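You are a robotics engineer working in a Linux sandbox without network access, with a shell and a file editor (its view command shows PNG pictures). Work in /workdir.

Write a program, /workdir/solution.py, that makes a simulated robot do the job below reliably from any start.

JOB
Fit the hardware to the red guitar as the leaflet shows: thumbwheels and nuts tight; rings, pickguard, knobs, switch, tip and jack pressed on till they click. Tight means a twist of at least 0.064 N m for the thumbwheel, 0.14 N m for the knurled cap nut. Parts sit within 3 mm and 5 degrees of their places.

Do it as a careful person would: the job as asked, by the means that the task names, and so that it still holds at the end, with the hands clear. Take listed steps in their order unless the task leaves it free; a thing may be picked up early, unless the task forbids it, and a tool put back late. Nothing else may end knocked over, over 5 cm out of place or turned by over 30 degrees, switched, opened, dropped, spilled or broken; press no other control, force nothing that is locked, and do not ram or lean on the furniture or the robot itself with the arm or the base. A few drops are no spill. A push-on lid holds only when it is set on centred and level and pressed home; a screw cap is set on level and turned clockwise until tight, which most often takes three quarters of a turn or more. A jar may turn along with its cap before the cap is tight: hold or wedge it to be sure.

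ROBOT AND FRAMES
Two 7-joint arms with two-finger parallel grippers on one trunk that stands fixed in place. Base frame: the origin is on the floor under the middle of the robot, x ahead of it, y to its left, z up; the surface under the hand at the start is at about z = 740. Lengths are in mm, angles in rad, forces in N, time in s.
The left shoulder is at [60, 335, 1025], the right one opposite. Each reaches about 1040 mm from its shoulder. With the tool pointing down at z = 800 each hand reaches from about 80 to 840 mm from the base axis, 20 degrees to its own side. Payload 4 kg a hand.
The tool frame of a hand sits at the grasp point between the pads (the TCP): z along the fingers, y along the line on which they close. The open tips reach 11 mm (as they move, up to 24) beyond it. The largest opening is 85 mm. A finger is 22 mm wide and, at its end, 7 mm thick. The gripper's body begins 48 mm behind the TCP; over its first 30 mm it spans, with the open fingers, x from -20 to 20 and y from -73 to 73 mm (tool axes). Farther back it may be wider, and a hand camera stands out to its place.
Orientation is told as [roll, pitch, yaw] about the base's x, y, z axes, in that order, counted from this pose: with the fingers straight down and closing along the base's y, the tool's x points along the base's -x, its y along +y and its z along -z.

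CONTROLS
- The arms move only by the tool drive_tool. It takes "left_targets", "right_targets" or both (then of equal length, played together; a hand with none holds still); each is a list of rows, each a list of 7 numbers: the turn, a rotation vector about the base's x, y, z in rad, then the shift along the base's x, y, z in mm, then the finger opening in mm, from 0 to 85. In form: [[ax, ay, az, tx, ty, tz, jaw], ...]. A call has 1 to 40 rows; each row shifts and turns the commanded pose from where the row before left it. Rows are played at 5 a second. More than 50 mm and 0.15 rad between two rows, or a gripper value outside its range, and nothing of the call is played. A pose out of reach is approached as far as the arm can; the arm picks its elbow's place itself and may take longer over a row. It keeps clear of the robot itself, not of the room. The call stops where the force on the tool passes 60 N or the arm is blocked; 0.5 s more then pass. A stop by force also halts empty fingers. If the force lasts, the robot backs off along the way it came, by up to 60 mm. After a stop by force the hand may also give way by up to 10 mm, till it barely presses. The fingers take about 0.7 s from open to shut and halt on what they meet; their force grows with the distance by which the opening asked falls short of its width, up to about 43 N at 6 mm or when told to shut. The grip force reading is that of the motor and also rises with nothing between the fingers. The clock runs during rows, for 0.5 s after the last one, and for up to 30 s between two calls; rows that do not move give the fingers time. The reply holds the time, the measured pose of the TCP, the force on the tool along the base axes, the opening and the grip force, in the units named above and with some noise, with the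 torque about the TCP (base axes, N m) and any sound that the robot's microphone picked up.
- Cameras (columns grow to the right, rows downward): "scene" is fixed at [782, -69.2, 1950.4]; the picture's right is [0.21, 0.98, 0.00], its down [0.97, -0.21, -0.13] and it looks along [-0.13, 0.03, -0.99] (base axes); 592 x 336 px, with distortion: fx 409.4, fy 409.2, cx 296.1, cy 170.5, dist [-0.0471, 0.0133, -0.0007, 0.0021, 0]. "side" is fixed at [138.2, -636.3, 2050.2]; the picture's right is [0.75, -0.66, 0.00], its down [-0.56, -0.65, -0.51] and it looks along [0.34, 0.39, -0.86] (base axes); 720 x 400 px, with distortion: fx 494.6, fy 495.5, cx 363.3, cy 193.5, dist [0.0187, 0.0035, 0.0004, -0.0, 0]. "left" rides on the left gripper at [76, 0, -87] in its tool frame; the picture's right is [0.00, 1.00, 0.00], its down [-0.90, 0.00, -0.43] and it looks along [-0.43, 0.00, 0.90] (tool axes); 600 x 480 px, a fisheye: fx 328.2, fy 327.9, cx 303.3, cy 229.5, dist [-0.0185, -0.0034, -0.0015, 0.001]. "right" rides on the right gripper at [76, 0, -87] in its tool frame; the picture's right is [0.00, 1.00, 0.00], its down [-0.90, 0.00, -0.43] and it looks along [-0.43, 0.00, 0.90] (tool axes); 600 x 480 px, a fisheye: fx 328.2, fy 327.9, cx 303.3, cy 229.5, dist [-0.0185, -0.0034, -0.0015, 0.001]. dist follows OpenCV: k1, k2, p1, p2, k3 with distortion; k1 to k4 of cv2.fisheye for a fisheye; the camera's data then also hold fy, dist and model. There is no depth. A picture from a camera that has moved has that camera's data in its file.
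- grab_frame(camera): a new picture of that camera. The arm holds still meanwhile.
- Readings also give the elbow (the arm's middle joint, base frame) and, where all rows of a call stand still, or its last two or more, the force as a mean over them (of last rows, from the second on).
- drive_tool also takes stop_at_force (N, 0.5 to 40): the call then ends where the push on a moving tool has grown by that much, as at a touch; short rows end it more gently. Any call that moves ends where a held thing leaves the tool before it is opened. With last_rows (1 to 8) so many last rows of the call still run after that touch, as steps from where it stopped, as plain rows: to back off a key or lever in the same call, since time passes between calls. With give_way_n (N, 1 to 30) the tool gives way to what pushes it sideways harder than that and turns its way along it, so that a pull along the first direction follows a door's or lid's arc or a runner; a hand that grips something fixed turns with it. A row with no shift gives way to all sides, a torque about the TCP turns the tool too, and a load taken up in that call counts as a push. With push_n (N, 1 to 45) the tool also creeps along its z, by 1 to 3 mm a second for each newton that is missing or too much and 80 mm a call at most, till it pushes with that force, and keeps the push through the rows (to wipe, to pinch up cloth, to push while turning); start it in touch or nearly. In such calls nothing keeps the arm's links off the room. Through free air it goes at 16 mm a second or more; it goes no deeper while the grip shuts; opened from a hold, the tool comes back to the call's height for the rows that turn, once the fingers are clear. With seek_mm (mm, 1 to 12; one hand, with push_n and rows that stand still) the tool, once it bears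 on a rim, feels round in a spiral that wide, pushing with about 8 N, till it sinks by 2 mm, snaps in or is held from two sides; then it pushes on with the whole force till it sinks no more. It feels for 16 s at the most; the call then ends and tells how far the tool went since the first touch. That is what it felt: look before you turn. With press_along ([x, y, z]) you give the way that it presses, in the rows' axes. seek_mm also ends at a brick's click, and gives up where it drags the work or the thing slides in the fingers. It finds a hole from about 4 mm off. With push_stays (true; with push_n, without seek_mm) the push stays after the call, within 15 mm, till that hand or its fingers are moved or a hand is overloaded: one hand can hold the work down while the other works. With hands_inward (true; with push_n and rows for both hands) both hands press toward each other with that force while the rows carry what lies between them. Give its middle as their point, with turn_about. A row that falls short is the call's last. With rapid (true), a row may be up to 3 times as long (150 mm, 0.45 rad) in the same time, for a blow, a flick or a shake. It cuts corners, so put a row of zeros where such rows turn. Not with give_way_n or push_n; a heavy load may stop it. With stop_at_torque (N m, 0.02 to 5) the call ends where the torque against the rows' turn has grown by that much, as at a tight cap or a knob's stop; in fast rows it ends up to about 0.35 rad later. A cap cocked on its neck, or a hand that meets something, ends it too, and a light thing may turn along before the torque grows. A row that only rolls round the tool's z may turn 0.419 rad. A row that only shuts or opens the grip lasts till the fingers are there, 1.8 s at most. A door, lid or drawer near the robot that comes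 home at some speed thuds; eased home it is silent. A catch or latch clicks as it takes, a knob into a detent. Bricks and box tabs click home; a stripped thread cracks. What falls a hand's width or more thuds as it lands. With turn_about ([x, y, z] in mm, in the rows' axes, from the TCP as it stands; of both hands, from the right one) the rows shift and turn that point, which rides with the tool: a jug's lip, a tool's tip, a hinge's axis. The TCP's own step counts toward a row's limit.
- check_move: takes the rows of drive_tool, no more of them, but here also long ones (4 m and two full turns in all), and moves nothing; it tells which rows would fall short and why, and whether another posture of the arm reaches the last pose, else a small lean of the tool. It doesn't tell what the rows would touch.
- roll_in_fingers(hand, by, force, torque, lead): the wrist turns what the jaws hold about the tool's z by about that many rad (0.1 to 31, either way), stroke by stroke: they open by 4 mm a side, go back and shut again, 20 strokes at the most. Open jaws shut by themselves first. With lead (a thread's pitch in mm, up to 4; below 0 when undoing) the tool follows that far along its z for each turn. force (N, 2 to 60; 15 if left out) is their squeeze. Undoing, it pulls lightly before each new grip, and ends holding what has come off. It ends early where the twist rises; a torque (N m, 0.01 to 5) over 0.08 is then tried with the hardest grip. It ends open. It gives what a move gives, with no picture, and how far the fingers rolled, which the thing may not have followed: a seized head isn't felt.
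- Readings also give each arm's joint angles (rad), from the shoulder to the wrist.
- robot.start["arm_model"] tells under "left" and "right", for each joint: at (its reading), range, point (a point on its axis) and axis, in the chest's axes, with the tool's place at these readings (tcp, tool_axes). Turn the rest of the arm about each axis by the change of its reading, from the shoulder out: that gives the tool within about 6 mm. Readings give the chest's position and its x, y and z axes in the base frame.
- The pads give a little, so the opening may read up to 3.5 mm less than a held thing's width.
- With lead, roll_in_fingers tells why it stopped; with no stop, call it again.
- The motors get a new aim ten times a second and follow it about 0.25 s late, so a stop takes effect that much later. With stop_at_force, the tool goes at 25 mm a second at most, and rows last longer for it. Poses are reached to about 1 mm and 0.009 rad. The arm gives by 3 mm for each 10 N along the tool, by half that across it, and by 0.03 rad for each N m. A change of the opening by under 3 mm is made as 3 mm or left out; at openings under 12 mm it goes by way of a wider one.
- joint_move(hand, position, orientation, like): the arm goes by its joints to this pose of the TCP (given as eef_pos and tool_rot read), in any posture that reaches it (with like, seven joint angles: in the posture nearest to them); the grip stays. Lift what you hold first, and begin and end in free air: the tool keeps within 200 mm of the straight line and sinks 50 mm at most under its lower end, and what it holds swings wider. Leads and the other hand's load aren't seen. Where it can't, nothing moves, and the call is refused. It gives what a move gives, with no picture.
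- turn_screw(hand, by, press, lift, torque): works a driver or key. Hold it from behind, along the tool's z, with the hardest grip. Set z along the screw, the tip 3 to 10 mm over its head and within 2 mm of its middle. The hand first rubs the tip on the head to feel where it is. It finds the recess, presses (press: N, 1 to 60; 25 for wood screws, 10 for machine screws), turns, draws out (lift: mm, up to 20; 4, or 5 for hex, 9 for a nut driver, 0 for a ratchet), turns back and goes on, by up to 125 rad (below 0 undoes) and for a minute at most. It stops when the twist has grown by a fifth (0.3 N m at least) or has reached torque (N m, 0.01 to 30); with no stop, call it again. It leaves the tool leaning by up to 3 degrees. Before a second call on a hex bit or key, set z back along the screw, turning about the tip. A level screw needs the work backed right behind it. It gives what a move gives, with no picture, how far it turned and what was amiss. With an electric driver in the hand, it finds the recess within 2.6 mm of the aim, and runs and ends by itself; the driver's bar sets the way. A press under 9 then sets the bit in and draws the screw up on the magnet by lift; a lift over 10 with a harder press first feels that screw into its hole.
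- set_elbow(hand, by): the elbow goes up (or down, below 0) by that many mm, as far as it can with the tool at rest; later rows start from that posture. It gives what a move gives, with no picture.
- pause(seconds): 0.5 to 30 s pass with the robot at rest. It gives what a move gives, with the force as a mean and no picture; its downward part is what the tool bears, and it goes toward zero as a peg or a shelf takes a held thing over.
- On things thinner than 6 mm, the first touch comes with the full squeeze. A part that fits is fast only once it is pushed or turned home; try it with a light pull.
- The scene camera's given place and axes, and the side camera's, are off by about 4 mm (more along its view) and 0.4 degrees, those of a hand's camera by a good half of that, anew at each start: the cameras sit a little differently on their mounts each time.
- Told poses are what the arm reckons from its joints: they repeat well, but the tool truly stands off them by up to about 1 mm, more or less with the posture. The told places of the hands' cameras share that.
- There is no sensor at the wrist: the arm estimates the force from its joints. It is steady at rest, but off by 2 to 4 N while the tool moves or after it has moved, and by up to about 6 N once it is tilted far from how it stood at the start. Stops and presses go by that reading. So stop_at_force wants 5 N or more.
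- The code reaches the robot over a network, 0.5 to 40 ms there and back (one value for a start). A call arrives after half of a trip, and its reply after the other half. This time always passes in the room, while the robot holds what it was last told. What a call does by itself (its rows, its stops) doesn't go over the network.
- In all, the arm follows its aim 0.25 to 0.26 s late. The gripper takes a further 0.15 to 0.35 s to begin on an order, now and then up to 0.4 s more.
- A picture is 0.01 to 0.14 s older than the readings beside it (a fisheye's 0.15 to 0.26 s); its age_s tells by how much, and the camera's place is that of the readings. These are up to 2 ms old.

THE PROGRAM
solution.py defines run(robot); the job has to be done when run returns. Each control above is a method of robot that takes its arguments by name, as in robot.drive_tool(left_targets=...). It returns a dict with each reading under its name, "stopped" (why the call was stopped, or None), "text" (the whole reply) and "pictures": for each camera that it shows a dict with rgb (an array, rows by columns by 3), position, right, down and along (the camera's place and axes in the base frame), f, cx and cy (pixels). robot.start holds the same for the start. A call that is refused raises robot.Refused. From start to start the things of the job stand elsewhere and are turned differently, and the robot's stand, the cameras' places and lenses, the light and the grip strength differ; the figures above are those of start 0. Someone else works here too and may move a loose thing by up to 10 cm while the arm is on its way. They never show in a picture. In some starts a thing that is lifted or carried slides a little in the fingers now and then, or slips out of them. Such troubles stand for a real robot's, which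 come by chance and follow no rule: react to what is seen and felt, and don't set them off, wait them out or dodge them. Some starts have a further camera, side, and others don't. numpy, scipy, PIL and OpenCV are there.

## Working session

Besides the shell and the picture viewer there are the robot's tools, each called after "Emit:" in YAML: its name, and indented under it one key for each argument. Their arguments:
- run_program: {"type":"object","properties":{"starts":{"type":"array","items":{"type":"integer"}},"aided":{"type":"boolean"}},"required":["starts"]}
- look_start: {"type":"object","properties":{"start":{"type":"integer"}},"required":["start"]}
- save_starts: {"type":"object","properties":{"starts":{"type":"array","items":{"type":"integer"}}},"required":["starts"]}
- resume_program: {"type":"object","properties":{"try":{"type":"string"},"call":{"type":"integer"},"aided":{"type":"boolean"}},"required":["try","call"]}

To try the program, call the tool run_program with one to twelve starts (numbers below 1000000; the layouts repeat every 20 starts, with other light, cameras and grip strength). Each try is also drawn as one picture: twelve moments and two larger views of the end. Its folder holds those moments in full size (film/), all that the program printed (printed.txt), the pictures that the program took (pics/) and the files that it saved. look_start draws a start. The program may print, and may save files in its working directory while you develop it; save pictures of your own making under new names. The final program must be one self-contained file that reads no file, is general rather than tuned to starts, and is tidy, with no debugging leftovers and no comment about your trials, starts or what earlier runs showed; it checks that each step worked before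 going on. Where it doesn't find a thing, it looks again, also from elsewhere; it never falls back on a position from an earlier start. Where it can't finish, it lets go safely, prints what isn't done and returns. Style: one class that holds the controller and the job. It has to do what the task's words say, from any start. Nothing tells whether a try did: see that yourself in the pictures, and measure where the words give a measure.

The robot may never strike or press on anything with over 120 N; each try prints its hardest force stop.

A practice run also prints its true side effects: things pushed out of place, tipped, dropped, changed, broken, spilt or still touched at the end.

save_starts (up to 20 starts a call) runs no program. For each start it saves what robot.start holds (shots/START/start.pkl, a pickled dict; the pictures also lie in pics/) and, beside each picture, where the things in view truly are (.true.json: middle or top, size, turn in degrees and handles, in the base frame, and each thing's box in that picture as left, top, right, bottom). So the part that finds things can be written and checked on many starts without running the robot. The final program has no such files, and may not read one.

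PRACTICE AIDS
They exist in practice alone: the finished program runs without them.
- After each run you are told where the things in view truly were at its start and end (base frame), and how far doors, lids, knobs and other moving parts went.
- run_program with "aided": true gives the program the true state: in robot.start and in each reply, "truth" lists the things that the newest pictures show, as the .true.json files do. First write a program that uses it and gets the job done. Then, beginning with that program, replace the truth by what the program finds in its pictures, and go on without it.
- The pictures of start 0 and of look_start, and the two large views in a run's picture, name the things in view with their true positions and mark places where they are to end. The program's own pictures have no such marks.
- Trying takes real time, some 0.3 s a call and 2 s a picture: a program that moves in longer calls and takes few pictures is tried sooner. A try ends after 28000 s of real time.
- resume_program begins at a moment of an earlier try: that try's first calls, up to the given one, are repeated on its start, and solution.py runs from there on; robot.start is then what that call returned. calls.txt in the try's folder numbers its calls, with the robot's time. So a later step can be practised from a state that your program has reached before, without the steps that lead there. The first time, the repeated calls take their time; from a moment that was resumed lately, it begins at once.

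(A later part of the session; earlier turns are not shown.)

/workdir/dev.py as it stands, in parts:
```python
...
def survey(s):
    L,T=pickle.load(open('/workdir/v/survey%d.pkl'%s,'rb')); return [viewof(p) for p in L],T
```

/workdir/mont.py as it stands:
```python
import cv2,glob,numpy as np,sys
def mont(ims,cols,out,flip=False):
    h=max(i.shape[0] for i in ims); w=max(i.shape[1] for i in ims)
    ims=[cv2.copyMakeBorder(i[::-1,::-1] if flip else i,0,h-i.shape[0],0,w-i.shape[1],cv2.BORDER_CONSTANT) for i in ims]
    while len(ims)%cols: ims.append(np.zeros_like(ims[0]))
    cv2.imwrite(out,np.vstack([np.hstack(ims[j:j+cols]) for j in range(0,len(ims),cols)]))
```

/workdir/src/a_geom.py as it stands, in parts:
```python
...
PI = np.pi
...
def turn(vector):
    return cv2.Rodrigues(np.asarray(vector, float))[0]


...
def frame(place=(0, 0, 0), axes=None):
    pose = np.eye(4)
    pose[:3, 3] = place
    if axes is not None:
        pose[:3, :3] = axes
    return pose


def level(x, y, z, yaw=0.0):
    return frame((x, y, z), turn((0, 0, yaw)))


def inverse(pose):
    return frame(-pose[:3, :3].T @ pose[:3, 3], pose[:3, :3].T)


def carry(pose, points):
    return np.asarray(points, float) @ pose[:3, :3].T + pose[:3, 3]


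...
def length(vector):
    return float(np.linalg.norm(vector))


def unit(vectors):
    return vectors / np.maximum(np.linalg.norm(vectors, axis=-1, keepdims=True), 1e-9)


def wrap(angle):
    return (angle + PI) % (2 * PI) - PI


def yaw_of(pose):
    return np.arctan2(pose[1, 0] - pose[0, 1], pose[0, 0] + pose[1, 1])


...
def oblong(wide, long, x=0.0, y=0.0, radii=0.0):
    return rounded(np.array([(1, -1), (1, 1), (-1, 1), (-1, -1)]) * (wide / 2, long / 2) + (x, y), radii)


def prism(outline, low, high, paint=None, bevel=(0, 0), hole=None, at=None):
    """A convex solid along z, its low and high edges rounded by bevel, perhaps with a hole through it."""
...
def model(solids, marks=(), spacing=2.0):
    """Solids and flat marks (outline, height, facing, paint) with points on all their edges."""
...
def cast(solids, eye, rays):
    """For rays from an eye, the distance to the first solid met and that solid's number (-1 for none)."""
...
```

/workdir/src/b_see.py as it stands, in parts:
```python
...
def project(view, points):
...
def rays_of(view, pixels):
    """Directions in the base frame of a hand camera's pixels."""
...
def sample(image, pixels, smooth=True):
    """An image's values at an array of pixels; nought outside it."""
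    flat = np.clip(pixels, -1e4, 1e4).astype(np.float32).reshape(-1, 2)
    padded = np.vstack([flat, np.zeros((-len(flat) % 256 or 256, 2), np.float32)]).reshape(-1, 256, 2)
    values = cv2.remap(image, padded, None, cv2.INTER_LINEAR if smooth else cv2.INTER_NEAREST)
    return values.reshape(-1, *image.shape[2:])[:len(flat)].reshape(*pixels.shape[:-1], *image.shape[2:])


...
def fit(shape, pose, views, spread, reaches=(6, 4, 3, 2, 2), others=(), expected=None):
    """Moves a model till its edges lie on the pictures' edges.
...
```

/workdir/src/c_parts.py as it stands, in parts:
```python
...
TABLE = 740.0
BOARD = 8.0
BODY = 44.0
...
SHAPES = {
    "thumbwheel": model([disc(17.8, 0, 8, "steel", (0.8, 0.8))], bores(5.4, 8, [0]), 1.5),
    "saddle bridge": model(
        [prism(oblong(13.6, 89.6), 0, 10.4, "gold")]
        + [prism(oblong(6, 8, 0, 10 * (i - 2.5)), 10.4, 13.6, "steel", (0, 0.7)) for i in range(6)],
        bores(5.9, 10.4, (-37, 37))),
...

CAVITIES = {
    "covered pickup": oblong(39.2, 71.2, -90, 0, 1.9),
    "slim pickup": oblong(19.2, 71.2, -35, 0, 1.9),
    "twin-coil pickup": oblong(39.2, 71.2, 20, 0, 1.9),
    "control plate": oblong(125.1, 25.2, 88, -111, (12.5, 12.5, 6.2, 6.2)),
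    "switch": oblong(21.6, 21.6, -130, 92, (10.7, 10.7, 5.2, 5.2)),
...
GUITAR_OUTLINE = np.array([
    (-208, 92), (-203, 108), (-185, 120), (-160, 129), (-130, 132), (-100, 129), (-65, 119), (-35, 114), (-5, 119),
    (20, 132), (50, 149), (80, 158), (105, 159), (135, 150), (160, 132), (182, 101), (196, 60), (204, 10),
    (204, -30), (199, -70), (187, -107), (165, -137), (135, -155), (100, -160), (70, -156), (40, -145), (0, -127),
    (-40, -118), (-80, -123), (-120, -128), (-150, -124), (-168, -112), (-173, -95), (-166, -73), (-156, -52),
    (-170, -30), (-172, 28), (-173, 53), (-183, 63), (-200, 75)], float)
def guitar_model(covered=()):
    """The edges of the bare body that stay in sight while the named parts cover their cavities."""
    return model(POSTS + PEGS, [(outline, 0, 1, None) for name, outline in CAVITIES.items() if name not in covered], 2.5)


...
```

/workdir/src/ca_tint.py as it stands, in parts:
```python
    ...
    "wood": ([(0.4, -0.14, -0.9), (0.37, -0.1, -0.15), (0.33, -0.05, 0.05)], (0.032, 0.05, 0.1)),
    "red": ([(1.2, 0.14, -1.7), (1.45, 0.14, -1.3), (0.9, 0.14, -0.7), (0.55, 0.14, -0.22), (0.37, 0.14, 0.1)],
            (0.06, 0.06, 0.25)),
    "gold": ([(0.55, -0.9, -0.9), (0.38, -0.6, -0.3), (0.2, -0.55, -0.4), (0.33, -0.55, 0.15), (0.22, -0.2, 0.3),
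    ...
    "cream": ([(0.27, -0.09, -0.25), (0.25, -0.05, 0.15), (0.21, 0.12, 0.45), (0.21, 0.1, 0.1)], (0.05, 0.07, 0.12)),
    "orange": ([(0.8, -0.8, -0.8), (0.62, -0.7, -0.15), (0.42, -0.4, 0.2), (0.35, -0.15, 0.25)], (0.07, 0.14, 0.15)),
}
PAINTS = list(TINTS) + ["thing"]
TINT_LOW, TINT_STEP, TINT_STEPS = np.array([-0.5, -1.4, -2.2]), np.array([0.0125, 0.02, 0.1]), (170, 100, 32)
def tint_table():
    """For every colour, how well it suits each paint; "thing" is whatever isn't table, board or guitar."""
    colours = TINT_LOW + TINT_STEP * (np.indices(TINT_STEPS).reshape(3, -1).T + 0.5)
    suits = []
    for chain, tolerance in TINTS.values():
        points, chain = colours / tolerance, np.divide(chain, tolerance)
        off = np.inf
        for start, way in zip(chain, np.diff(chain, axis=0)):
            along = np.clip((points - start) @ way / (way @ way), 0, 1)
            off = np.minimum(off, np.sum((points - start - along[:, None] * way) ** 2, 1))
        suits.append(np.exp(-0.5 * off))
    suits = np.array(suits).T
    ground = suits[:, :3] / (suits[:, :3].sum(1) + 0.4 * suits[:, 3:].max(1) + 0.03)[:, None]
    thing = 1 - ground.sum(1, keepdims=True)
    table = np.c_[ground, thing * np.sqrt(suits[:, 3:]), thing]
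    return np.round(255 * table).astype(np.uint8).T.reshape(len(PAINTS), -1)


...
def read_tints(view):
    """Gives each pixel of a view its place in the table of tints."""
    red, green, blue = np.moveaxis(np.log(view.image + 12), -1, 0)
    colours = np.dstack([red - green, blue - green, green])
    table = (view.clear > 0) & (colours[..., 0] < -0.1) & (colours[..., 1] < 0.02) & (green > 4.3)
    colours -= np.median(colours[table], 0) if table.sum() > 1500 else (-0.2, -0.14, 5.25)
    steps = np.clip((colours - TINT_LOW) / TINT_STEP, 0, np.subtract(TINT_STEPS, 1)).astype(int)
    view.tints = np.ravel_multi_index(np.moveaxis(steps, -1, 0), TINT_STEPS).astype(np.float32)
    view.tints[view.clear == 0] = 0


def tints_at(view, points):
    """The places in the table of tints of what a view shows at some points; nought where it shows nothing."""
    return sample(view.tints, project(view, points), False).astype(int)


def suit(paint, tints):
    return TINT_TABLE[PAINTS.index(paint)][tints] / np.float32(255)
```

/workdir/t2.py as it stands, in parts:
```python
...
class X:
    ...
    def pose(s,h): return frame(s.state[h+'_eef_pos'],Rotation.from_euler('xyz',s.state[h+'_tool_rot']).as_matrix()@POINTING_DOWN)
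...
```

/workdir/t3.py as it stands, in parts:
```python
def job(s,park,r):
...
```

View /workdir/v/a.png

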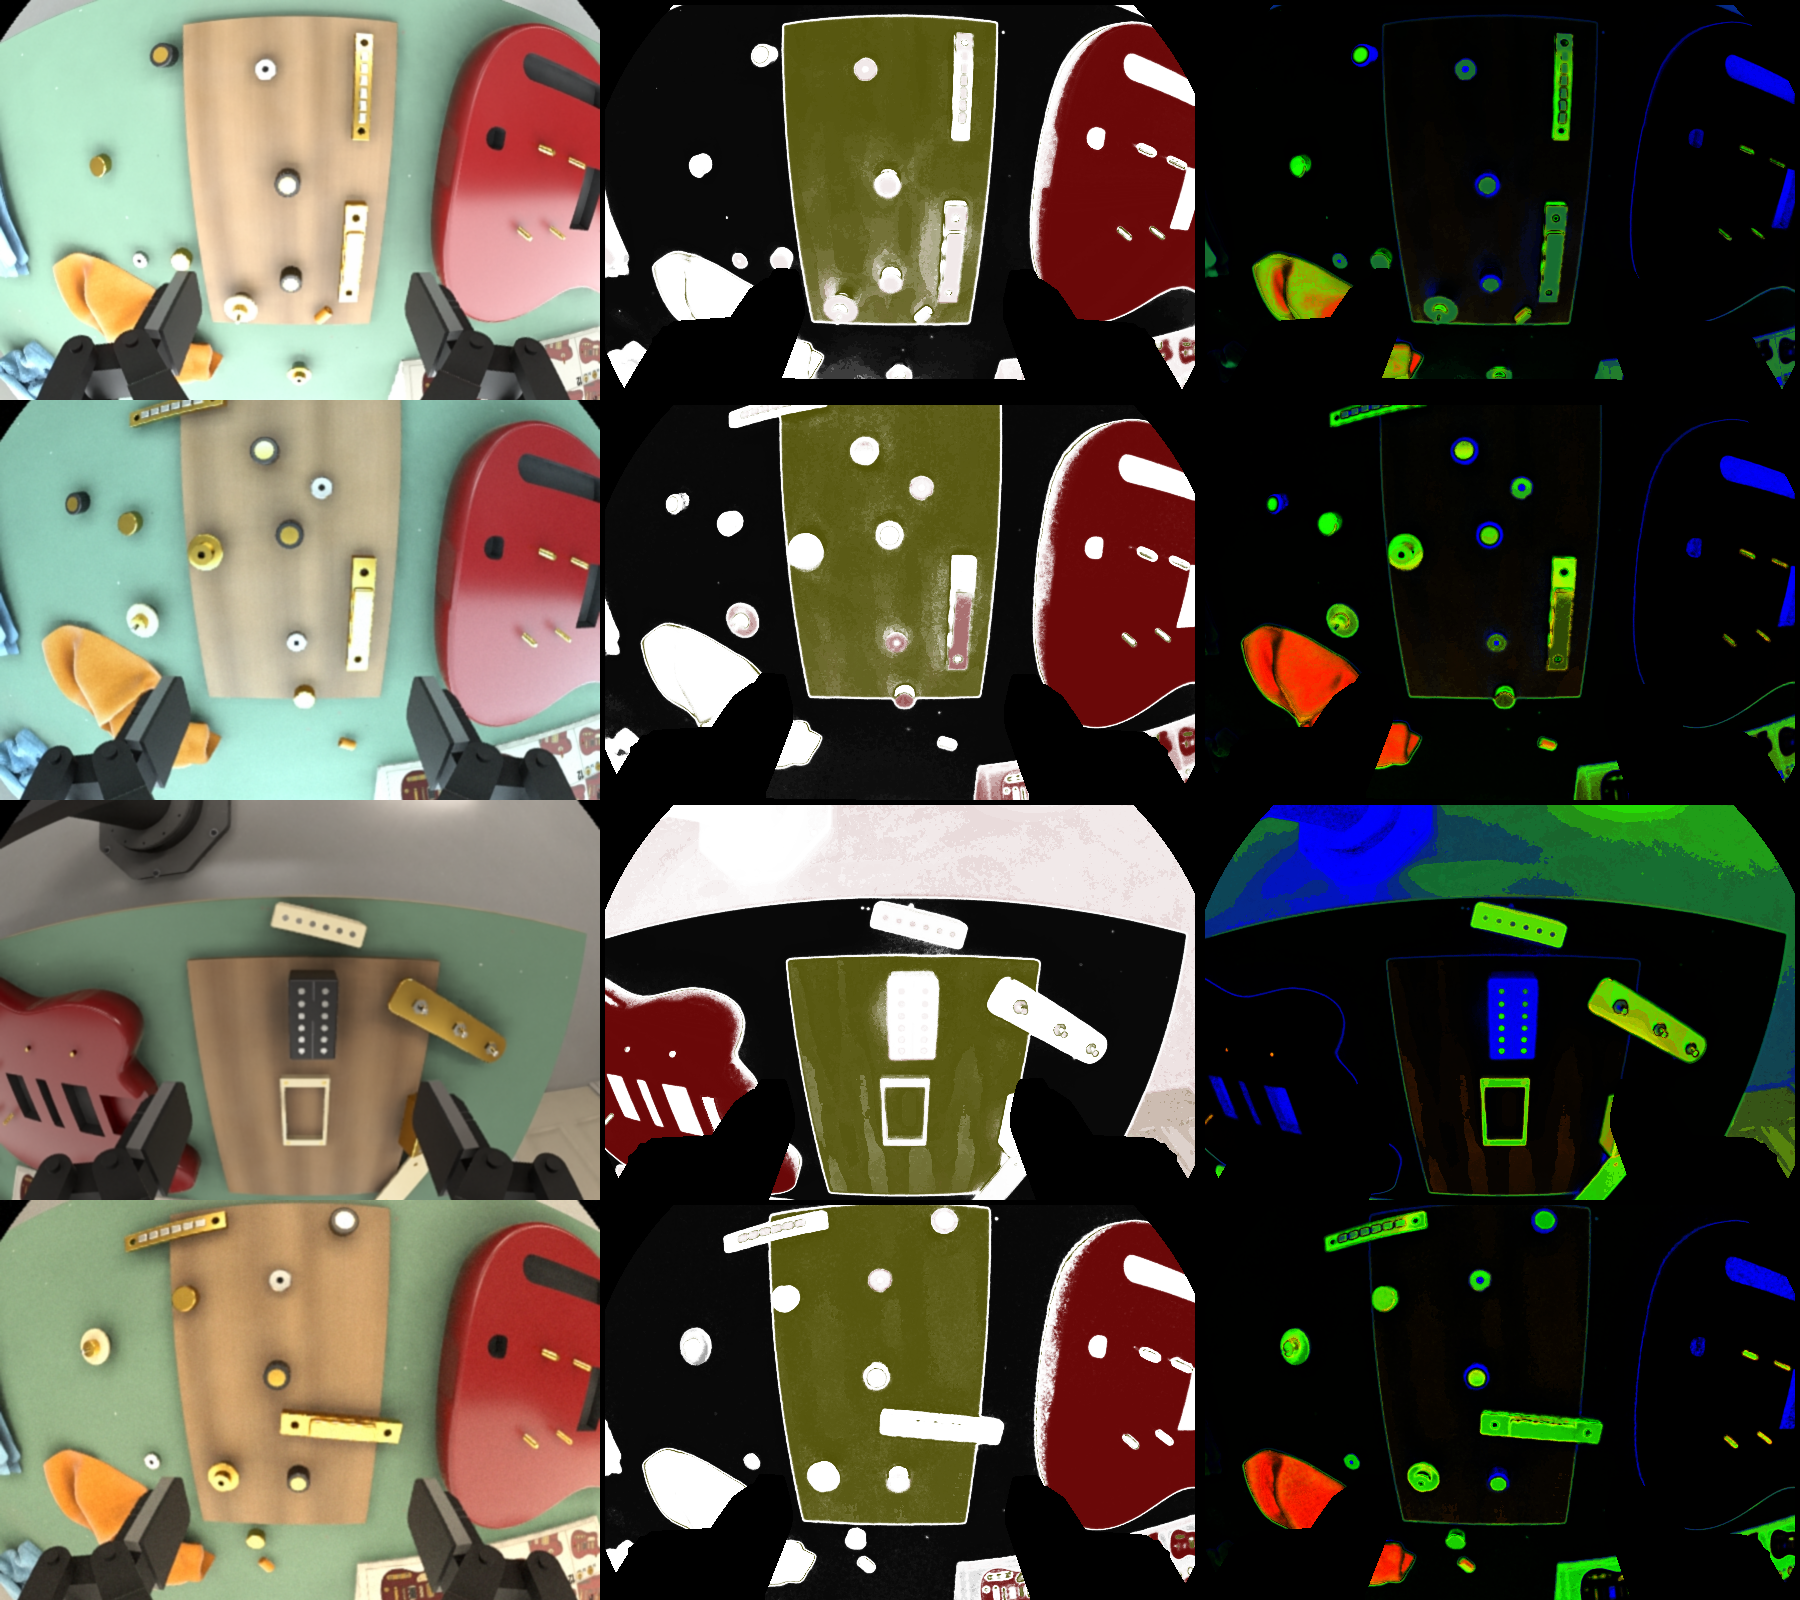

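```bash
cd /workdir && python - <<'EOF'
import re
s=open('src/ca_tint.py').read()
s=s.replace("""    steps = np.clip((colours""","""    colours[view.image.min(2) > 232] = GLARE
    steps = np.clip((colours""")
s=s.replace("""PAINTS = list""","""GLARE = (0.21, 0.12, 0.42)
PAINTS = list""")
s=s.replace("(0.37, 0.14, 0.1)]","(0.42, 0.14, 0.0)]").replace("(0.06, 0.06, 0.25)","(0.06, 0.06, 0.2)")
open('src/ca_tint.py','w').write(s)
EOF
cat > src/cb_find.py <<'EOF'


# Finding things

def grid(low, high, step):
    """Cells over a stretch of the table, their rows along x."""
    x, y = np.meshgrid(np.arange(low[0], high[0], step), np.arange(low[1], high[1], step), indexing="ij")
    return SimpleNamespace(low=np.array(low[:2], float), step=step, places=np.dstack([x, y]), shape=x.shape)


def fill(image, cells, outline, value):
    corners = np.round((np.asarray(outline)[:, 1::-1] - cells.low[::-1]) / cells.step * 16).astype(np.int32)
    cv2.fillPoly(image, [corners], float(value), shift=4)
    return image


def look_up(image, cells, points):
    return sample(image, (points[..., 1::-1] - cells.low[::-1]) / cells.step, False)


def chart(views, cells, z, paints, reach=1.3):
    """For each paint, how well the views agree that the cells show it at a height."""
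    points = np.dstack([cells.places, np.broadcast_to(z, cells.shape)]).reshape(-1, 3)
    sums, weights = np.zeros((len(paints), len(points))), np.zeros(len(points))
    for view in views:
        to = points - view.pose[:3, 3]
        near = np.flatnonzero(to[:, 0] ** 2 + to[:, 1] ** 2 < (reach * to[:, 2]) ** 2)
        tints = tints_at(view, points[near])
        weight = (tints > 0) * (200 / np.linalg.norm(to[near], axis=1)) ** 2
        weights[near] += weight
        for total, paint in zip(sums, paints):
            total[near] += weight * np.log(0.1 + 0.9 * suit(paint, tints))
    agreed = (np.exp(sums / np.maximum(weights, 1e-9)) - 0.1) / 0.9
    return np.where(weights > 0, agreed, np.nan).astype(np.float32).reshape(-1, *cells.shape)


def correlate(image, kernel):
    return cv2.filter2D(np.nan_to_num(image), -1, kernel.astype(np.float32), borderType=cv2.BORDER_CONSTANT)


def find_guitar(views, shape):
    """The guitar's pose, from its red outline and its cavities, and the share of its edges that were found."""
    cells = grid((200, -600), (1100, 600), 4)
    red, = chart(views, cells, TABLE + BODY, ["red"], 2.0)
    around = grid((-260, -260), (261, 261), 4)
    guesses = []
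    for yaw in np.arange(0, 2 * PI, PI / 40):
        axes = turn((0, 0, yaw))[:2, :2].T
        body = fill(np.zeros(around.shape), around, GUITAR_OUTLINE @ axes, 1)
        kernel = 2 * body - cv2.dilate(body, np.ones((13, 13)))
        for outline in CAVITIES.values():
            fill(kernel, around, outline @ axes, -1)
        scores = correlate(red - 0.4, kernel)
        guesses.append((scores.max(), level(*cells.places.reshape(-1, 2)[scores.argmax()], TABLE + BODY, yaw)))
    guess = max(guesses, key=lambda g: g[0])[1]
    views = best_views(views, guess[:3, 3], 3, False)
    return max((fit(shape, guess @ level(x, y, 0), views, (0.002, 0.002, 0.06, 8, 8, 0.5), (12, 8, 5, 3, 2, 2))
                for x, y in ((0, 0), (5, 5), (5, -5), (-5, 5), (-5, -5))), key=lambda result: result[1])


def best_views(views, point, count, inside=True):
    """The nearest views that show a point."""
    showing = [v for v in views if not inside or tints_at(v, np.reshape(point, (1, 3)))[0] > 0]
    return sorted(showing, key=lambda v: length(v.pose[:3, 3] - point))[:count]


def blobs(mask, least):
    count, labels, stats, _ = cv2.connectedComponentsWithStats(mask.astype(np.uint8), connectivity=4)
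    return [labels == i for i in range(1, count) if stats[i, cv2.CC_STAT_AREA] >= least]


def opened(mask, size):
    return cv2.morphologyEx(mask.astype(np.uint8), cv2.MORPH_OPEN, np.ones((size, size), np.uint8)) > 0


def find_boards(views, cells):
    """The outlines of the wooden boards that the parts are laid out on."""
    wood, = chart(views, cells, TABLE + BOARD, ["wood"])
    outlines = []
    for blob in blobs(opened(wood > 0.5, 3), 12000 / cells.step ** 2):
        middle, size, angle = cv2.minAreaRect(cells.places[blob].astype(np.float32))
        shape = model([prism(oblong(size[0] + 1.5, size[1] + 1.5), -0.1, 0, "wood")], spacing=6)
        outlines.append(cv2.boxPoints((middle, np.add(size, 1.5), angle)).astype(float))
    return outlines
EOF
cat > o4.py <<'EOF'
from dev import *
import sys,time
gm=guitar_model()
for s in range(20,40):
    V,T=survey(s); t=time.time()
    G,q=find_guitar([V[2]],gm); t1=time.time()-t
    G0=level(*T[0]['centre'][:2],784,np.radians(T[0]['yaw']))@level(4.06,-.48,0,.0083)
    cells=grid(G[:2,3]-(260,700),G[:2,3]+(420,700),2); t=time.time()
    B=find_boards(V[2:],cells)
    print(s,(G[:3,3]-G0[:3,3]).round(1),round(wrap(yaw_of(G)-yaw_of(G0)),3),round(q,2),round(t1,2),[np.sort(np.linalg.norm(np.diff(b[:3],axis=0),axis=1)).round(1) for b in B],round(time.time()-t,2))
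EOF
python o4.py
```

```text
20 [1.4 0.1 0.3] -0.002 0.88 0.43 [array([177.5, 309.5]), array([216.6, 308.1])] 0.17
21 [-0.1  0.2 -0.5] -0.002 0.85 0.5 [array([177.5, 307.5]), array([215.5, 305.5])] 0.21
22 [ 1.1 -0.4  0.5] -0.014 0.87 0.46 [array([217.5, 307.5]), array([175.5, 307.5])] 0.17
23 [-0.2 -0.3 -0.3] -0.002 0.86 0.45 [array([218., 309.]), array([175.5, 307.5])] 0.18
24 [ 0.3  0.6 -0.3] -0.013 0.84 0.42 [array([220.3, 307.9]), array([177.5, 307.5])] 0.18
25 [-0.1  0.4 -0. ] -0.012 0.86 0.42 [array([217.5, 307.5]), array([177.5, 303.5])] 0.19
26 [-0.3  1.3 -0.4] 0.003 0.88 0.43 [array([177.5, 307.5]), array([218. , 307.5])] 0.21
27 [ 0.4  0.6 -0.3] -0.01 0.81 0.4 [array([177.5, 305.5]), array([218.8, 308.5])] 0.17
28 [0.8 1.  0. ] -0.0 0.86 0.44 [array([175.5, 307.5]), array([217.5, 305.5])] 0.19
29 [-0.8  0.2 -0.2] -0.006 0.86 0.5 [array([177.5, 307.5]), array([218.6, 309. ])] 0.26
30 [1.1 0.7 0.1] -0.008 0.86 0.43 [array([217.5, 307.5]), array([175.5, 305.5])] 0.19
31 [-1.1 -0.1 -0.6] -0.015 0.82 0.44 [array([177.5, 305.5]), array([215.5, 305.5])] 0.19
32 [ 0.6 -0.5 -0.3] -0.014 0.89 0.45 [array([217.5, 307.5]), array([178. , 308.2])] 0.18
33 [0.3 1.2 0.1] 0.0 0.83 0.5 [array([215.5, 307.5]), array([177.5, 307.5])] 0.2
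34 [ 0.6 -0.6 -0.3] -0.006 0.88 0.41 [array([218.5, 310. ]), array([175.5, 305.5])] 0.17
35 [ 1.3  0.1 -0.1] -0.007 0.87 0.44 [array([217.5, 305.5]), array([177.5, 303.5])] 0.19
36 [1.  0.9 0.3] -0.012 0.86 0.5 [array([177.5, 307.5]), array([218.4, 307.3])] 0.21
37 [ 0.3  0.3 -0.3] -0.012 0.78 0.43 [array([175.5, 305.5]), array([217.5, 307.5])] 0.19
38 [-0.7 -0.8 -0.8] -0.006 0.87 0.45 [array([177.5, 307.5]), array([215.5, 307.5])] 0.17
39 [ 1.5  0.2 -0.5] -0.015 0.79 0.45 [array([177.5, 307.5]), array([217.5, 307.5])] 0.21
```

```bash
cd /workdir && python - <<'EOF'
s=open('src/cb_find.py').read()
s=s.replace("""        shape = model([prism(oblong(size[0] + 1.5, size[1] + 1.5), -0.1, 0, "wood")], spacing=6)
        outlines.append(cv2.boxPoints((middle, np.add(size, 1.5), angle)).astype(float))""","""        outlines.append(cv2.boxPoints((middle, np.add(size, 2 * cells.step), angle)).astype(float))""")
s+='''

def rests(name):
    """The ways that a part may lie on a flat top, each with the turn after which it looks the same."""
    shape, kind = SHAPES[name], KINDS[name]
    turns = [((0, 0, 0), kind.repeats), ((PI, 0, 0), kind.repeats)]
    if kind.repeats == 0:
        turns.append(((0, PI / 2 - kind.leans, 0), 2 * PI))
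    elif kind.topples:
        turns.append(((0, PI / 2, 0), 2 * PI))
    found = []
    for vector, repeats in turns:
        pose = frame(axes=turn(vector))
        corners = carry(pose, shape.corners)
        pose[:3, 3] = -np.r_[carry(pose, shape.middle)[:2], corners[:, 2].min()]
        found.append((pose, repeats))
    return found


def top_view(shape, pose, step):
    """Masks of what a lying part shows from above, by paint, and how high that lies on average."""
    half = step * np.ceil((shape.radius + 8) / step)
    cells = grid((-half, -half), (half + 0.1, half + 0.1), step / 2)
    points = carry(inverse(pose), np.c_[cells.places.reshape(-1, 2), np.zeros(cells.places.size // 2)])
    eye = carry(inverse(pose), (0, 0, 4000))
    solids = shape.solids + shape.marks
    depth, which = cast(solids, eye, unit(points - eye))
    paints = np.array([s.paint or "thing" for s in solids] + [""])[which].reshape(cells.shape)
    return paints, 4000 - depth[which >= 0].mean()


def guesses(name, rest, repeats, charts, cells, ground):
    """Poses at which a part's outline and paints suit the charts."""
    paints, height = top_view(SHAPES[name], rest, cells.step)
    maps = charts[height > 13]
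    inside = (paints != "").astype(np.float32)
    rim = cv2.dilate(inside, cv2.getStructuringElement(cv2.MORPH_ELLIPSE, (13, 13))) - cv2.dilate(inside, None)
    kernels = {"thing": inside / inside.sum() - rim / rim.sum()}
    kernels.update({paint: 0.5 * (paints == paint) / inside.sum() for paint in maps if paint in paints})
    best, best_yaw = np.full(cells.shape, -1, np.float32), np.zeros(cells.shape)
    half = len(inside) // 2
    for yaw in np.linspace(0, repeats, max(1, round(repeats * max(SHAPES[name].radius, 25) / 7)), endpoint=False):
        warp = cv2.getRotationMatrix2D((half, half), np.degrees(yaw), 1)
        score = sum(correlate(maps[paint], 4 * cv2.blur(cv2.warpAffine(
            kernel.astype(np.float32), warp, inside.shape), (3, 3))[::2, ::2]) for paint, kernel in kernels.items())
        best_yaw[score > best] = yaw
        best = np.maximum(best, score)
    peaks = np.argwhere((best == cv2.dilate(best, np.ones((9, 9)))) & (best > 0.5) & np.isfinite(ground))
    peaks = sorted(map(tuple, peaks), key=lambda cell: -best[cell])
    return [(best[cell], level(*cells.places[cell], ground[cell], best_yaw[cell]) @ rest) for cell in peaks]


def likeness(shape, pose, views, others=()):
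    """How well pictures show a model's paints within its outline, and something else around it."""
    inner, outer = [], []
    for view in views:
        pixels = project(view, carry(pose, shape.corners))
        low, high = pixels.min(0) - 7, pixels.max(0) + 7
        stride = max(1.0, np.sqrt(np.prod(high - low) / 2500))
        pixels = grid(low, high, stride).places
        tints = sample(view.tints, pixels, False).astype(int)
        rays, eye = rays_of(view, pixels.reshape(-1, 2)), view.pose[:3, 3]
        solids = shape.solids + shape.marks
        depth, which = cast(solids, carry(inverse(pose), eye), rays @ pose[:3, :3])
        for other, at in others:
            met = cast(other.solids, carry(inverse(at), eye), rays @ at[:3, :3])[0]
            tints[(met < depth).reshape(tints.shape)] = 0
        which = which.reshape(tints.shape)
        apart = stride * cv2.distanceTransform((which < 0).astype(np.uint8), cv2.DIST_L2, 3)
        outer.append(1 - suit("thing", tints[(apart > 2) & (apart < 5 + stride) & (tints > 0)]))
        for number, solid in enumerate(solids):
            paint = {None: "thing", "bore": "black"}.get(solid.paint, solid.paint)
            inner.append(suit(paint, tints[(which == number) & (tints > 0)]))
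    inner, outer = np.concatenate(inner), np.concatenate(outer)
    return (inner.mean(), outer.mean()) if min(len(inner), len(outer)) > 20 else (0.0, 0.0)
'''
open('src/cb_find.py','w').write(s)
s=open('src/c_parts.py').read()
s=s.replace('''CAVITIES = {''','''

def kind(count, repeats, topples=False, leans=0.0):
    return SimpleNamespace(count=count, repeats=repeats, topples=topples, leans=leans)


KINDS = {
    "thumbwheel": kind(2, 0), "saddle bridge": kind(1, PI, True), "tailpiece bar": kind(1, PI, True),
    "cap nut": kind(2, 0), "twin-coil pickup": kind(1, PI, True), "slim pickup": kind(1, PI, True),
    "covered pickup": kind(1, PI, True), "pickup ring": kind(2, PI), "pickguard": kind(1, 2 * PI),
    "control plate": kind(1, 2 * PI), "control knob": kind(3, 0), "jack": kind(1, 0, leans=0.34),
    "switch": kind(1, 0, leans=0.4), "switch tip": kind(1, 0),
}

CAVITIES = {''').replace("}\n\n\n\ndef kind","}\n\n\ndef kind")
open('src/c_parts.py','w').write(s)
EOF
cat > o5.py <<'EOF'
from dev import *
import sys,time
gm=guitar_model()
for s in map(int,sys.argv[1:]):
    V,T=survey(s); V=V[2:]
    G,q=find_guitar([V[0]],gm)
    cells=grid(G[:2,3]-(260,700),G[:2,3]+(420,700),2); t=time.time()
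    B=find_boards(V,cells)
    ground=np.full(cells.shape,TABLE,np.float32)
    for b in B: fill(ground,cells,b,TABLE+BOARD)
    P=['thing','gold','black','cream','steel','orange']
    charts=[dict(zip(P,chart(V,cells,cv2.blur(cv2.dilate(ground,np.ones((5,5))),(5,5))+h,P))) for h in (6,16)]
    print('charts',time.time()-t)
    im=np.nan_to_num(np.hstack([charts[0]['thing'][::-1,::-1],charts[1]['thing'][::-1,::-1]]))*255
    cv2.imwrite('v/ch%d.png'%s,im)
    n=0
    for name in SHAPES:
        for i,(rest,rep) in enumerate(rests(name)):
            g=guesses(name,rest,rep,charts,cells,ground); n+=len(g)
            tt=[x for x in T if name in x['name']]
            print(name,i,len(g),[('*' if any(length(carry(p,SHAPES[name].middle)[:2]-x['centre'][:2])<7 for x in tt) else '')+'%.2f'%sc for sc,p in g[:12]])
    print(n,time.time()-t)
EOF
python o5.py 29 | tr -d "',"
```

```text
charts 0.6875114440917969[ WARN:0@3.001] global loadsave.cpp:1063 imwrite_ Unsupported depth image for selected encoder is fallbacked to CV_8U.
Traceback (most recent call last):
  File "/workdir/o5.py", line 19, in <module>
    g=guesses(name,rest,rep,charts,cells,ground); n+=len(g)
  File "<string>", line 118, in guesses
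TypeError: list indices must be integers or slices, not numpy.bool
```

View /workdir/v/ch29.png

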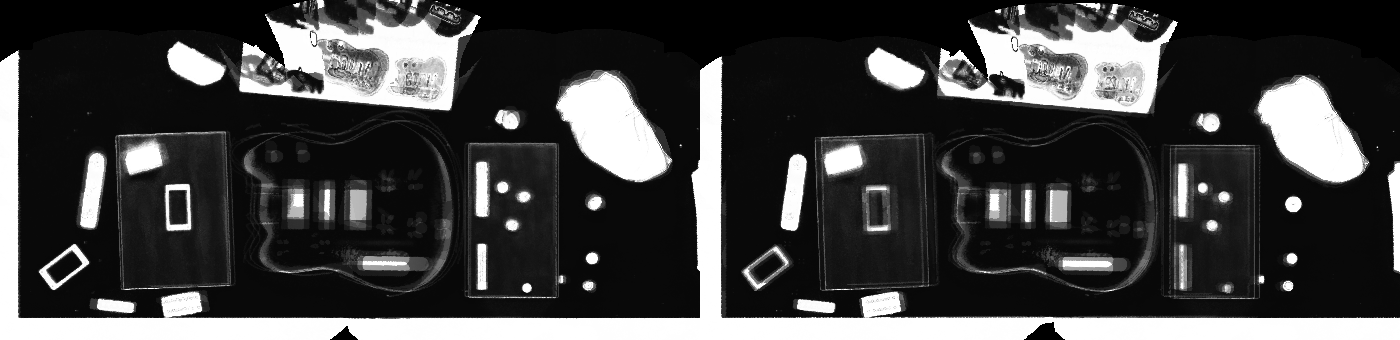

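```bash
cd /workdir && sed -i 's/charts\[height > 13\]/charts[int(height > 13)]/' src/cb_find.py && python o5.py 29 2>&1 | tr -d "',"
```

```text
[ WARN:0@2.929] global loadsave.cpp:1063 imwrite_ Unsupported depth image for selected encoder is fallbacked to CV_8U.
charts 0.6652674674987793
thumbwheel 0 215 [*1.16 0.97 0.92 0.92 0.92 0.91 0.91 0.90 0.85 0.85 0.84 0.83]
thumbwheel 1 215 [*1.16 0.97 0.92 0.92 0.92 0.91 0.91 0.90 0.85 0.85 0.84 0.83]
thumbwheel 2 204 [1.18 1.13 1.08 1.04 1.03 1.00 0.99 *0.99 0.98 0.98 0.98 0.94]
saddle bridge 0 121 [*0.81 0.80 0.80 0.79 0.77 0.77 0.77 0.76 0.76 0.76 0.76 0.76]
saddle bridge 1 88 [0.84 0.83 0.82 0.82 0.81 0.80 0.78 0.77 0.77 0.76 0.76 0.75]
saddle bridge 2 105 [*0.84 0.81 0.81 0.79 0.78 0.78 0.78 0.77 0.77 0.77 0.76 0.76]
tailpiece bar 0 61 [*0.93 0.90 0.90 0.85 0.82 0.81 0.81 0.80 0.80 0.79 0.78 0.76]
tailpiece bar 1 58 [*0.93 0.89 0.89 0.86 0.82 0.81 0.81 0.80 0.79 0.79 0.78 0.76]
tailpiece bar 2 58 [*0.93 0.89 0.85 0.85 0.82 0.82 0.81 0.81 0.80 0.79 0.78 0.78]
cap nut 0 97 [1.21 *1.02 1.00 0.99 0.98 0.95 0.94 0.88 0.85 0.85 0.85 0.85]
cap nut 1 92 [1.17 *0.98 0.97 0.96 0.95 0.92 0.91 0.85 0.82 0.82 0.81 0.81]
cap nut 2 108 [1.11 1.07 1.01 1.00 *0.98 0.98 0.95 0.92 0.90 0.89 0.87 0.87]
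twin-coil pickup 0 35 [0.74 *0.74 0.73 0.72 0.71 0.71 0.70 0.70 0.69 0.69 0.68 0.68]
twin-coil pickup 1 25 [*0.74 0.73 0.72 0.71 0.70 0.70 0.70 0.70 0.69 0.67 0.66 0.66]
twin-coil pickup 2 47 [*0.73 0.72 0.71 0.71 0.69 0.68 0.68 0.68 0.67 0.67 0.66 0.66]
slim pickup 0 108 [*1.06 0.93 0.89 0.87 0.85 0.85 0.84 0.84 0.84 0.83 0.83 0.83]
slim pickup 1 99 [*1.06 0.93 0.89 0.88 0.85 0.84 0.84 0.84 0.83 0.83 0.83 0.82]
slim pickup 2 57 [0.92 *0.91 0.89 0.88 0.87 0.87 0.85 0.85 0.84 0.83 0.83 0.83]
covered pickup 0 48 [1.05 1.02 0.93 0.93 0.91 0.91 *0.90 0.89 0.84 0.80 0.79 0.78]
covered pickup 1 48 [1.08 1.05 0.96 0.96 0.95 *0.92 0.91 0.89 0.84 0.80 0.79 0.78]
covered pickup 2 49 [1.03 1.00 0.90 0.89 0.88 0.87 0.87 0.83 *0.82 0.81 0.80 0.80]
pickup ring 0 21 [*1.11 *1.07 0.66 0.63 0.61 0.59 0.57 0.57 0.57 0.57 0.54 0.54]
pickup ring 1 21 [*1.11 *1.07 0.66 0.63 0.61 0.60 0.58 0.58 0.57 0.57 0.54 0.54]
pickguard 0 38 [*0.99 0.98 0.94 0.94 0.94 0.94 0.91 0.88 0.87 0.80 0.78 0.72]
pickguard 1 41 [0.99 0.98 0.96 0.94 0.94 0.93 0.85 0.85 0.84 0.83 0.79 0.78]
control plate 0 42 [*1.03 0.84 0.77 0.76 0.72 0.71 0.70 0.69 0.67 0.66 0.65 0.64]
control plate 1 0 []
control knob 0 57 [*1.01 1.00 *0.89 *0.86 0.83 0.80 0.78 0.75 0.75 0.74 0.69 0.66]
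control knob 1 57 [*0.87 0.80 *0.74 *0.72 0.68 0.67 0.66 0.65 0.64 0.63 0.63 0.63]
control knob 2 79 [*0.82 0.75 0.75 0.73 0.71 0.71 0.69 0.69 *0.68 0.68 0.68 *0.68]
jack 0 67 [1.20 0.88 0.87 0.86 0.84 0.84 0.82 0.81 0.79 0.79 0.78 0.73]
jack 1 0 []
jack 2 0 []
switch 0 61 [0.94 0.90 0.90 0.84 0.82 0.81 0.79 0.79 0.78 0.77 0.77 0.77]
switch 1 0 []
switch 2 0 []
switch tip 0 54 [0.78 0.77 0.72 0.67 0.67 0.66 0.65 0.64 0.64 0.63 0.63 0.63]
switch tip 1 43 [0.77 0.75 0.70 0.66 0.64 0.63 0.60 0.59 0.58 0.58 0.57 0.57]
switch tip 2 51 [0.77 0.75 0.71 0.69 0.68 0.68 0.68 0.67 0.67 0.67 0.66 0.66]
2570 25.08978796005249
```

```bash
cd /workdir && python - <<'EOF'
s=open('src/cb_find.py').read()
a=s.index('def top_view'); b=s.index('def likeness')
s=s[:a]+'''def pattern(name, rest, repeats):
    """What a lying part shows from above: points of its outline's inside, with their paints and height."""
    shape = SHAPES[name]
    step = 1.5 if shape.radius < 30 else 3.0
    places = grid((-shape.radius, -shape.radius), (shape.radius, shape.radius), step).places.reshape(-1, 2)
    eye, solids = carry(inverse(rest), (0, 0, 4000)), shape.solids + shape.marks
    depth, which = cast(solids, eye, unit(carry(inverse(rest), np.c_[places, np.zeros(len(places))]) - eye))
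    paints = np.array([PAINTS.index(s.paint or "thing") for s in solids])[which[which >= 0]]
    yaws = np.linspace(0, repeats, max(1, round(repeats * max(shape.radius, 25) / 7)), endpoint=False)
    return SimpleNamespace(name=name, rest=rest, places=places[which >= 0], paints=paints, yaws=yaws,
                           area=len(paints) * step ** 2, layer=int(4000 - depth[which >= 0].mean() > 13))


PATTERNS = [pattern(name, *rest) for name in SHAPES for rest in rests(name)]


def guesses(blob, names, evidence, cells, ground):
    """The poses of parts that best explain a blob in the charts, the best first."""
    area = blob.sum() * cells.step ** 2
    hull = fill(np.zeros(cells.shape), cells, cv2.convexHull(cells.places[blob].astype(np.float32))[:, 0], 1)
    middles = np.argwhere(hull)
    stride = int(np.sqrt(len(middles) / 500)) + 1
    middles = middles[~np.any(middles % stride, 1)]
    found = []
    for shown in PATTERNS:
        if shown.name in names and 0.12 * area < shown.area < 1.8 * area:
            turned = (shown.places @ (1, 1j) / cells.step) * np.exp(1j * shown.yaws)[:, None]
            offsets = (np.round(turned.real) + shown.paints * cells.shape[0]) * cells.shape[1] + np.round(turned.imag)
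            scores = np.array([evidence[shown.layer].take(
                (middles @ (cells.shape[1], 1))[:, None] + offset, mode="clip").mean(1) for offset in offsets.astype(int)])
            for half in np.array_split(np.arange(len(scores)), 2 if shown.yaws[-1] > PI else 1):
                yaw, middle = np.unravel_index(scores[half].argmax(), scores[half].shape)
                cell = tuple(middles[middle])
                found.append(SimpleNamespace(
                    name=shown.name, gain=scores[half].max() * shown.area,
                    pose=level(*cells.places[cell], ground[cell], shown.yaws[half[yaw]]) @ shown.rest))
    return sorted(found, key=lambda guess: -guess.gain)


'''+s[b:]
s=s.replace('''            paint = {None: "thing", "bore": "black"}.get(solid.paint, solid.paint)
            inner.append(suit(paint, tints''','''            inner.append(suit(solid.paint or "thing", tints''')
s+='''

def find_clutter(views, cells, guitar):
    """Where the table is, and the heights of the big things on it that are no part of the job."""
    table, raised, pale = chart(views, cells, TABLE + 2, ["table", "raised", "steel"], 1.7)
    green = max(blobs(opened(table > 0.5, 5), 100), key=np.sum)
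    green |= opened(table > 0.5, 9)
    top = fill(np.zeros(cells.shape), cells, cv2.convexHull(cells.places[green].astype(np.float32))[:, 0], 1) > 0
    body = fill(np.zeros(cells.shape), cells, carry(guitar, np.c_[GUITAR_OUTLINE, GUITAR_OUTLINE[:, 0]])[:, :2], 1)
    raised = (raised > 0.5) & top & (cv2.dilate(body, np.ones((9, 9))) == 0)
    return top, raised, pale
'''
open('src/cb_find.py','w').write(s)
s=open('src/ca_tint.py').read()
s=s.replace('''    "orange"''','''    "bore": ([(0.3, 0.0, -1.6), (0.22, 0.1, -0.5), (0.5, -0.8, -1.2), (0.35, -0.5, -0.5)], (0.1, 0.15, 0.2)),
    "orange"''').replace('+ ["thing"]','+ ["thing", "raised"]').replace('np.sqrt(suits[:, 3:]), thing]','np.sqrt(suits[:, 3:]), thing, thing[:, 0] + ground[:, 2]]')
open('src/ca_tint.py','w').write(s)
EOF
cat > o6.py <<'EOF'
from dev import *
import sys,time
gm=guitar_model(); ims=[]
for s in map(int,sys.argv[1:]):
    V,T=survey(s); V=V[2:]
    G,q=find_guitar([V[0]],gm)
    cells=grid(G[:2,3]-(260,700),G[:2,3]+(420,700),2); t=time.time()
    top,raised,pale=find_clutter(V,cells,G)
    ims.append((np.dstack([top*.4+raised*.6,raised*1.,np.nan_to_num(pale)*raised])*255).astype(np.uint8)[::-1,::-1])
mont(ims,3,'v/a.png')
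EOF
python o6.py 20 21 24 28 30 34 35 36 39
```

```text
(no output)
```

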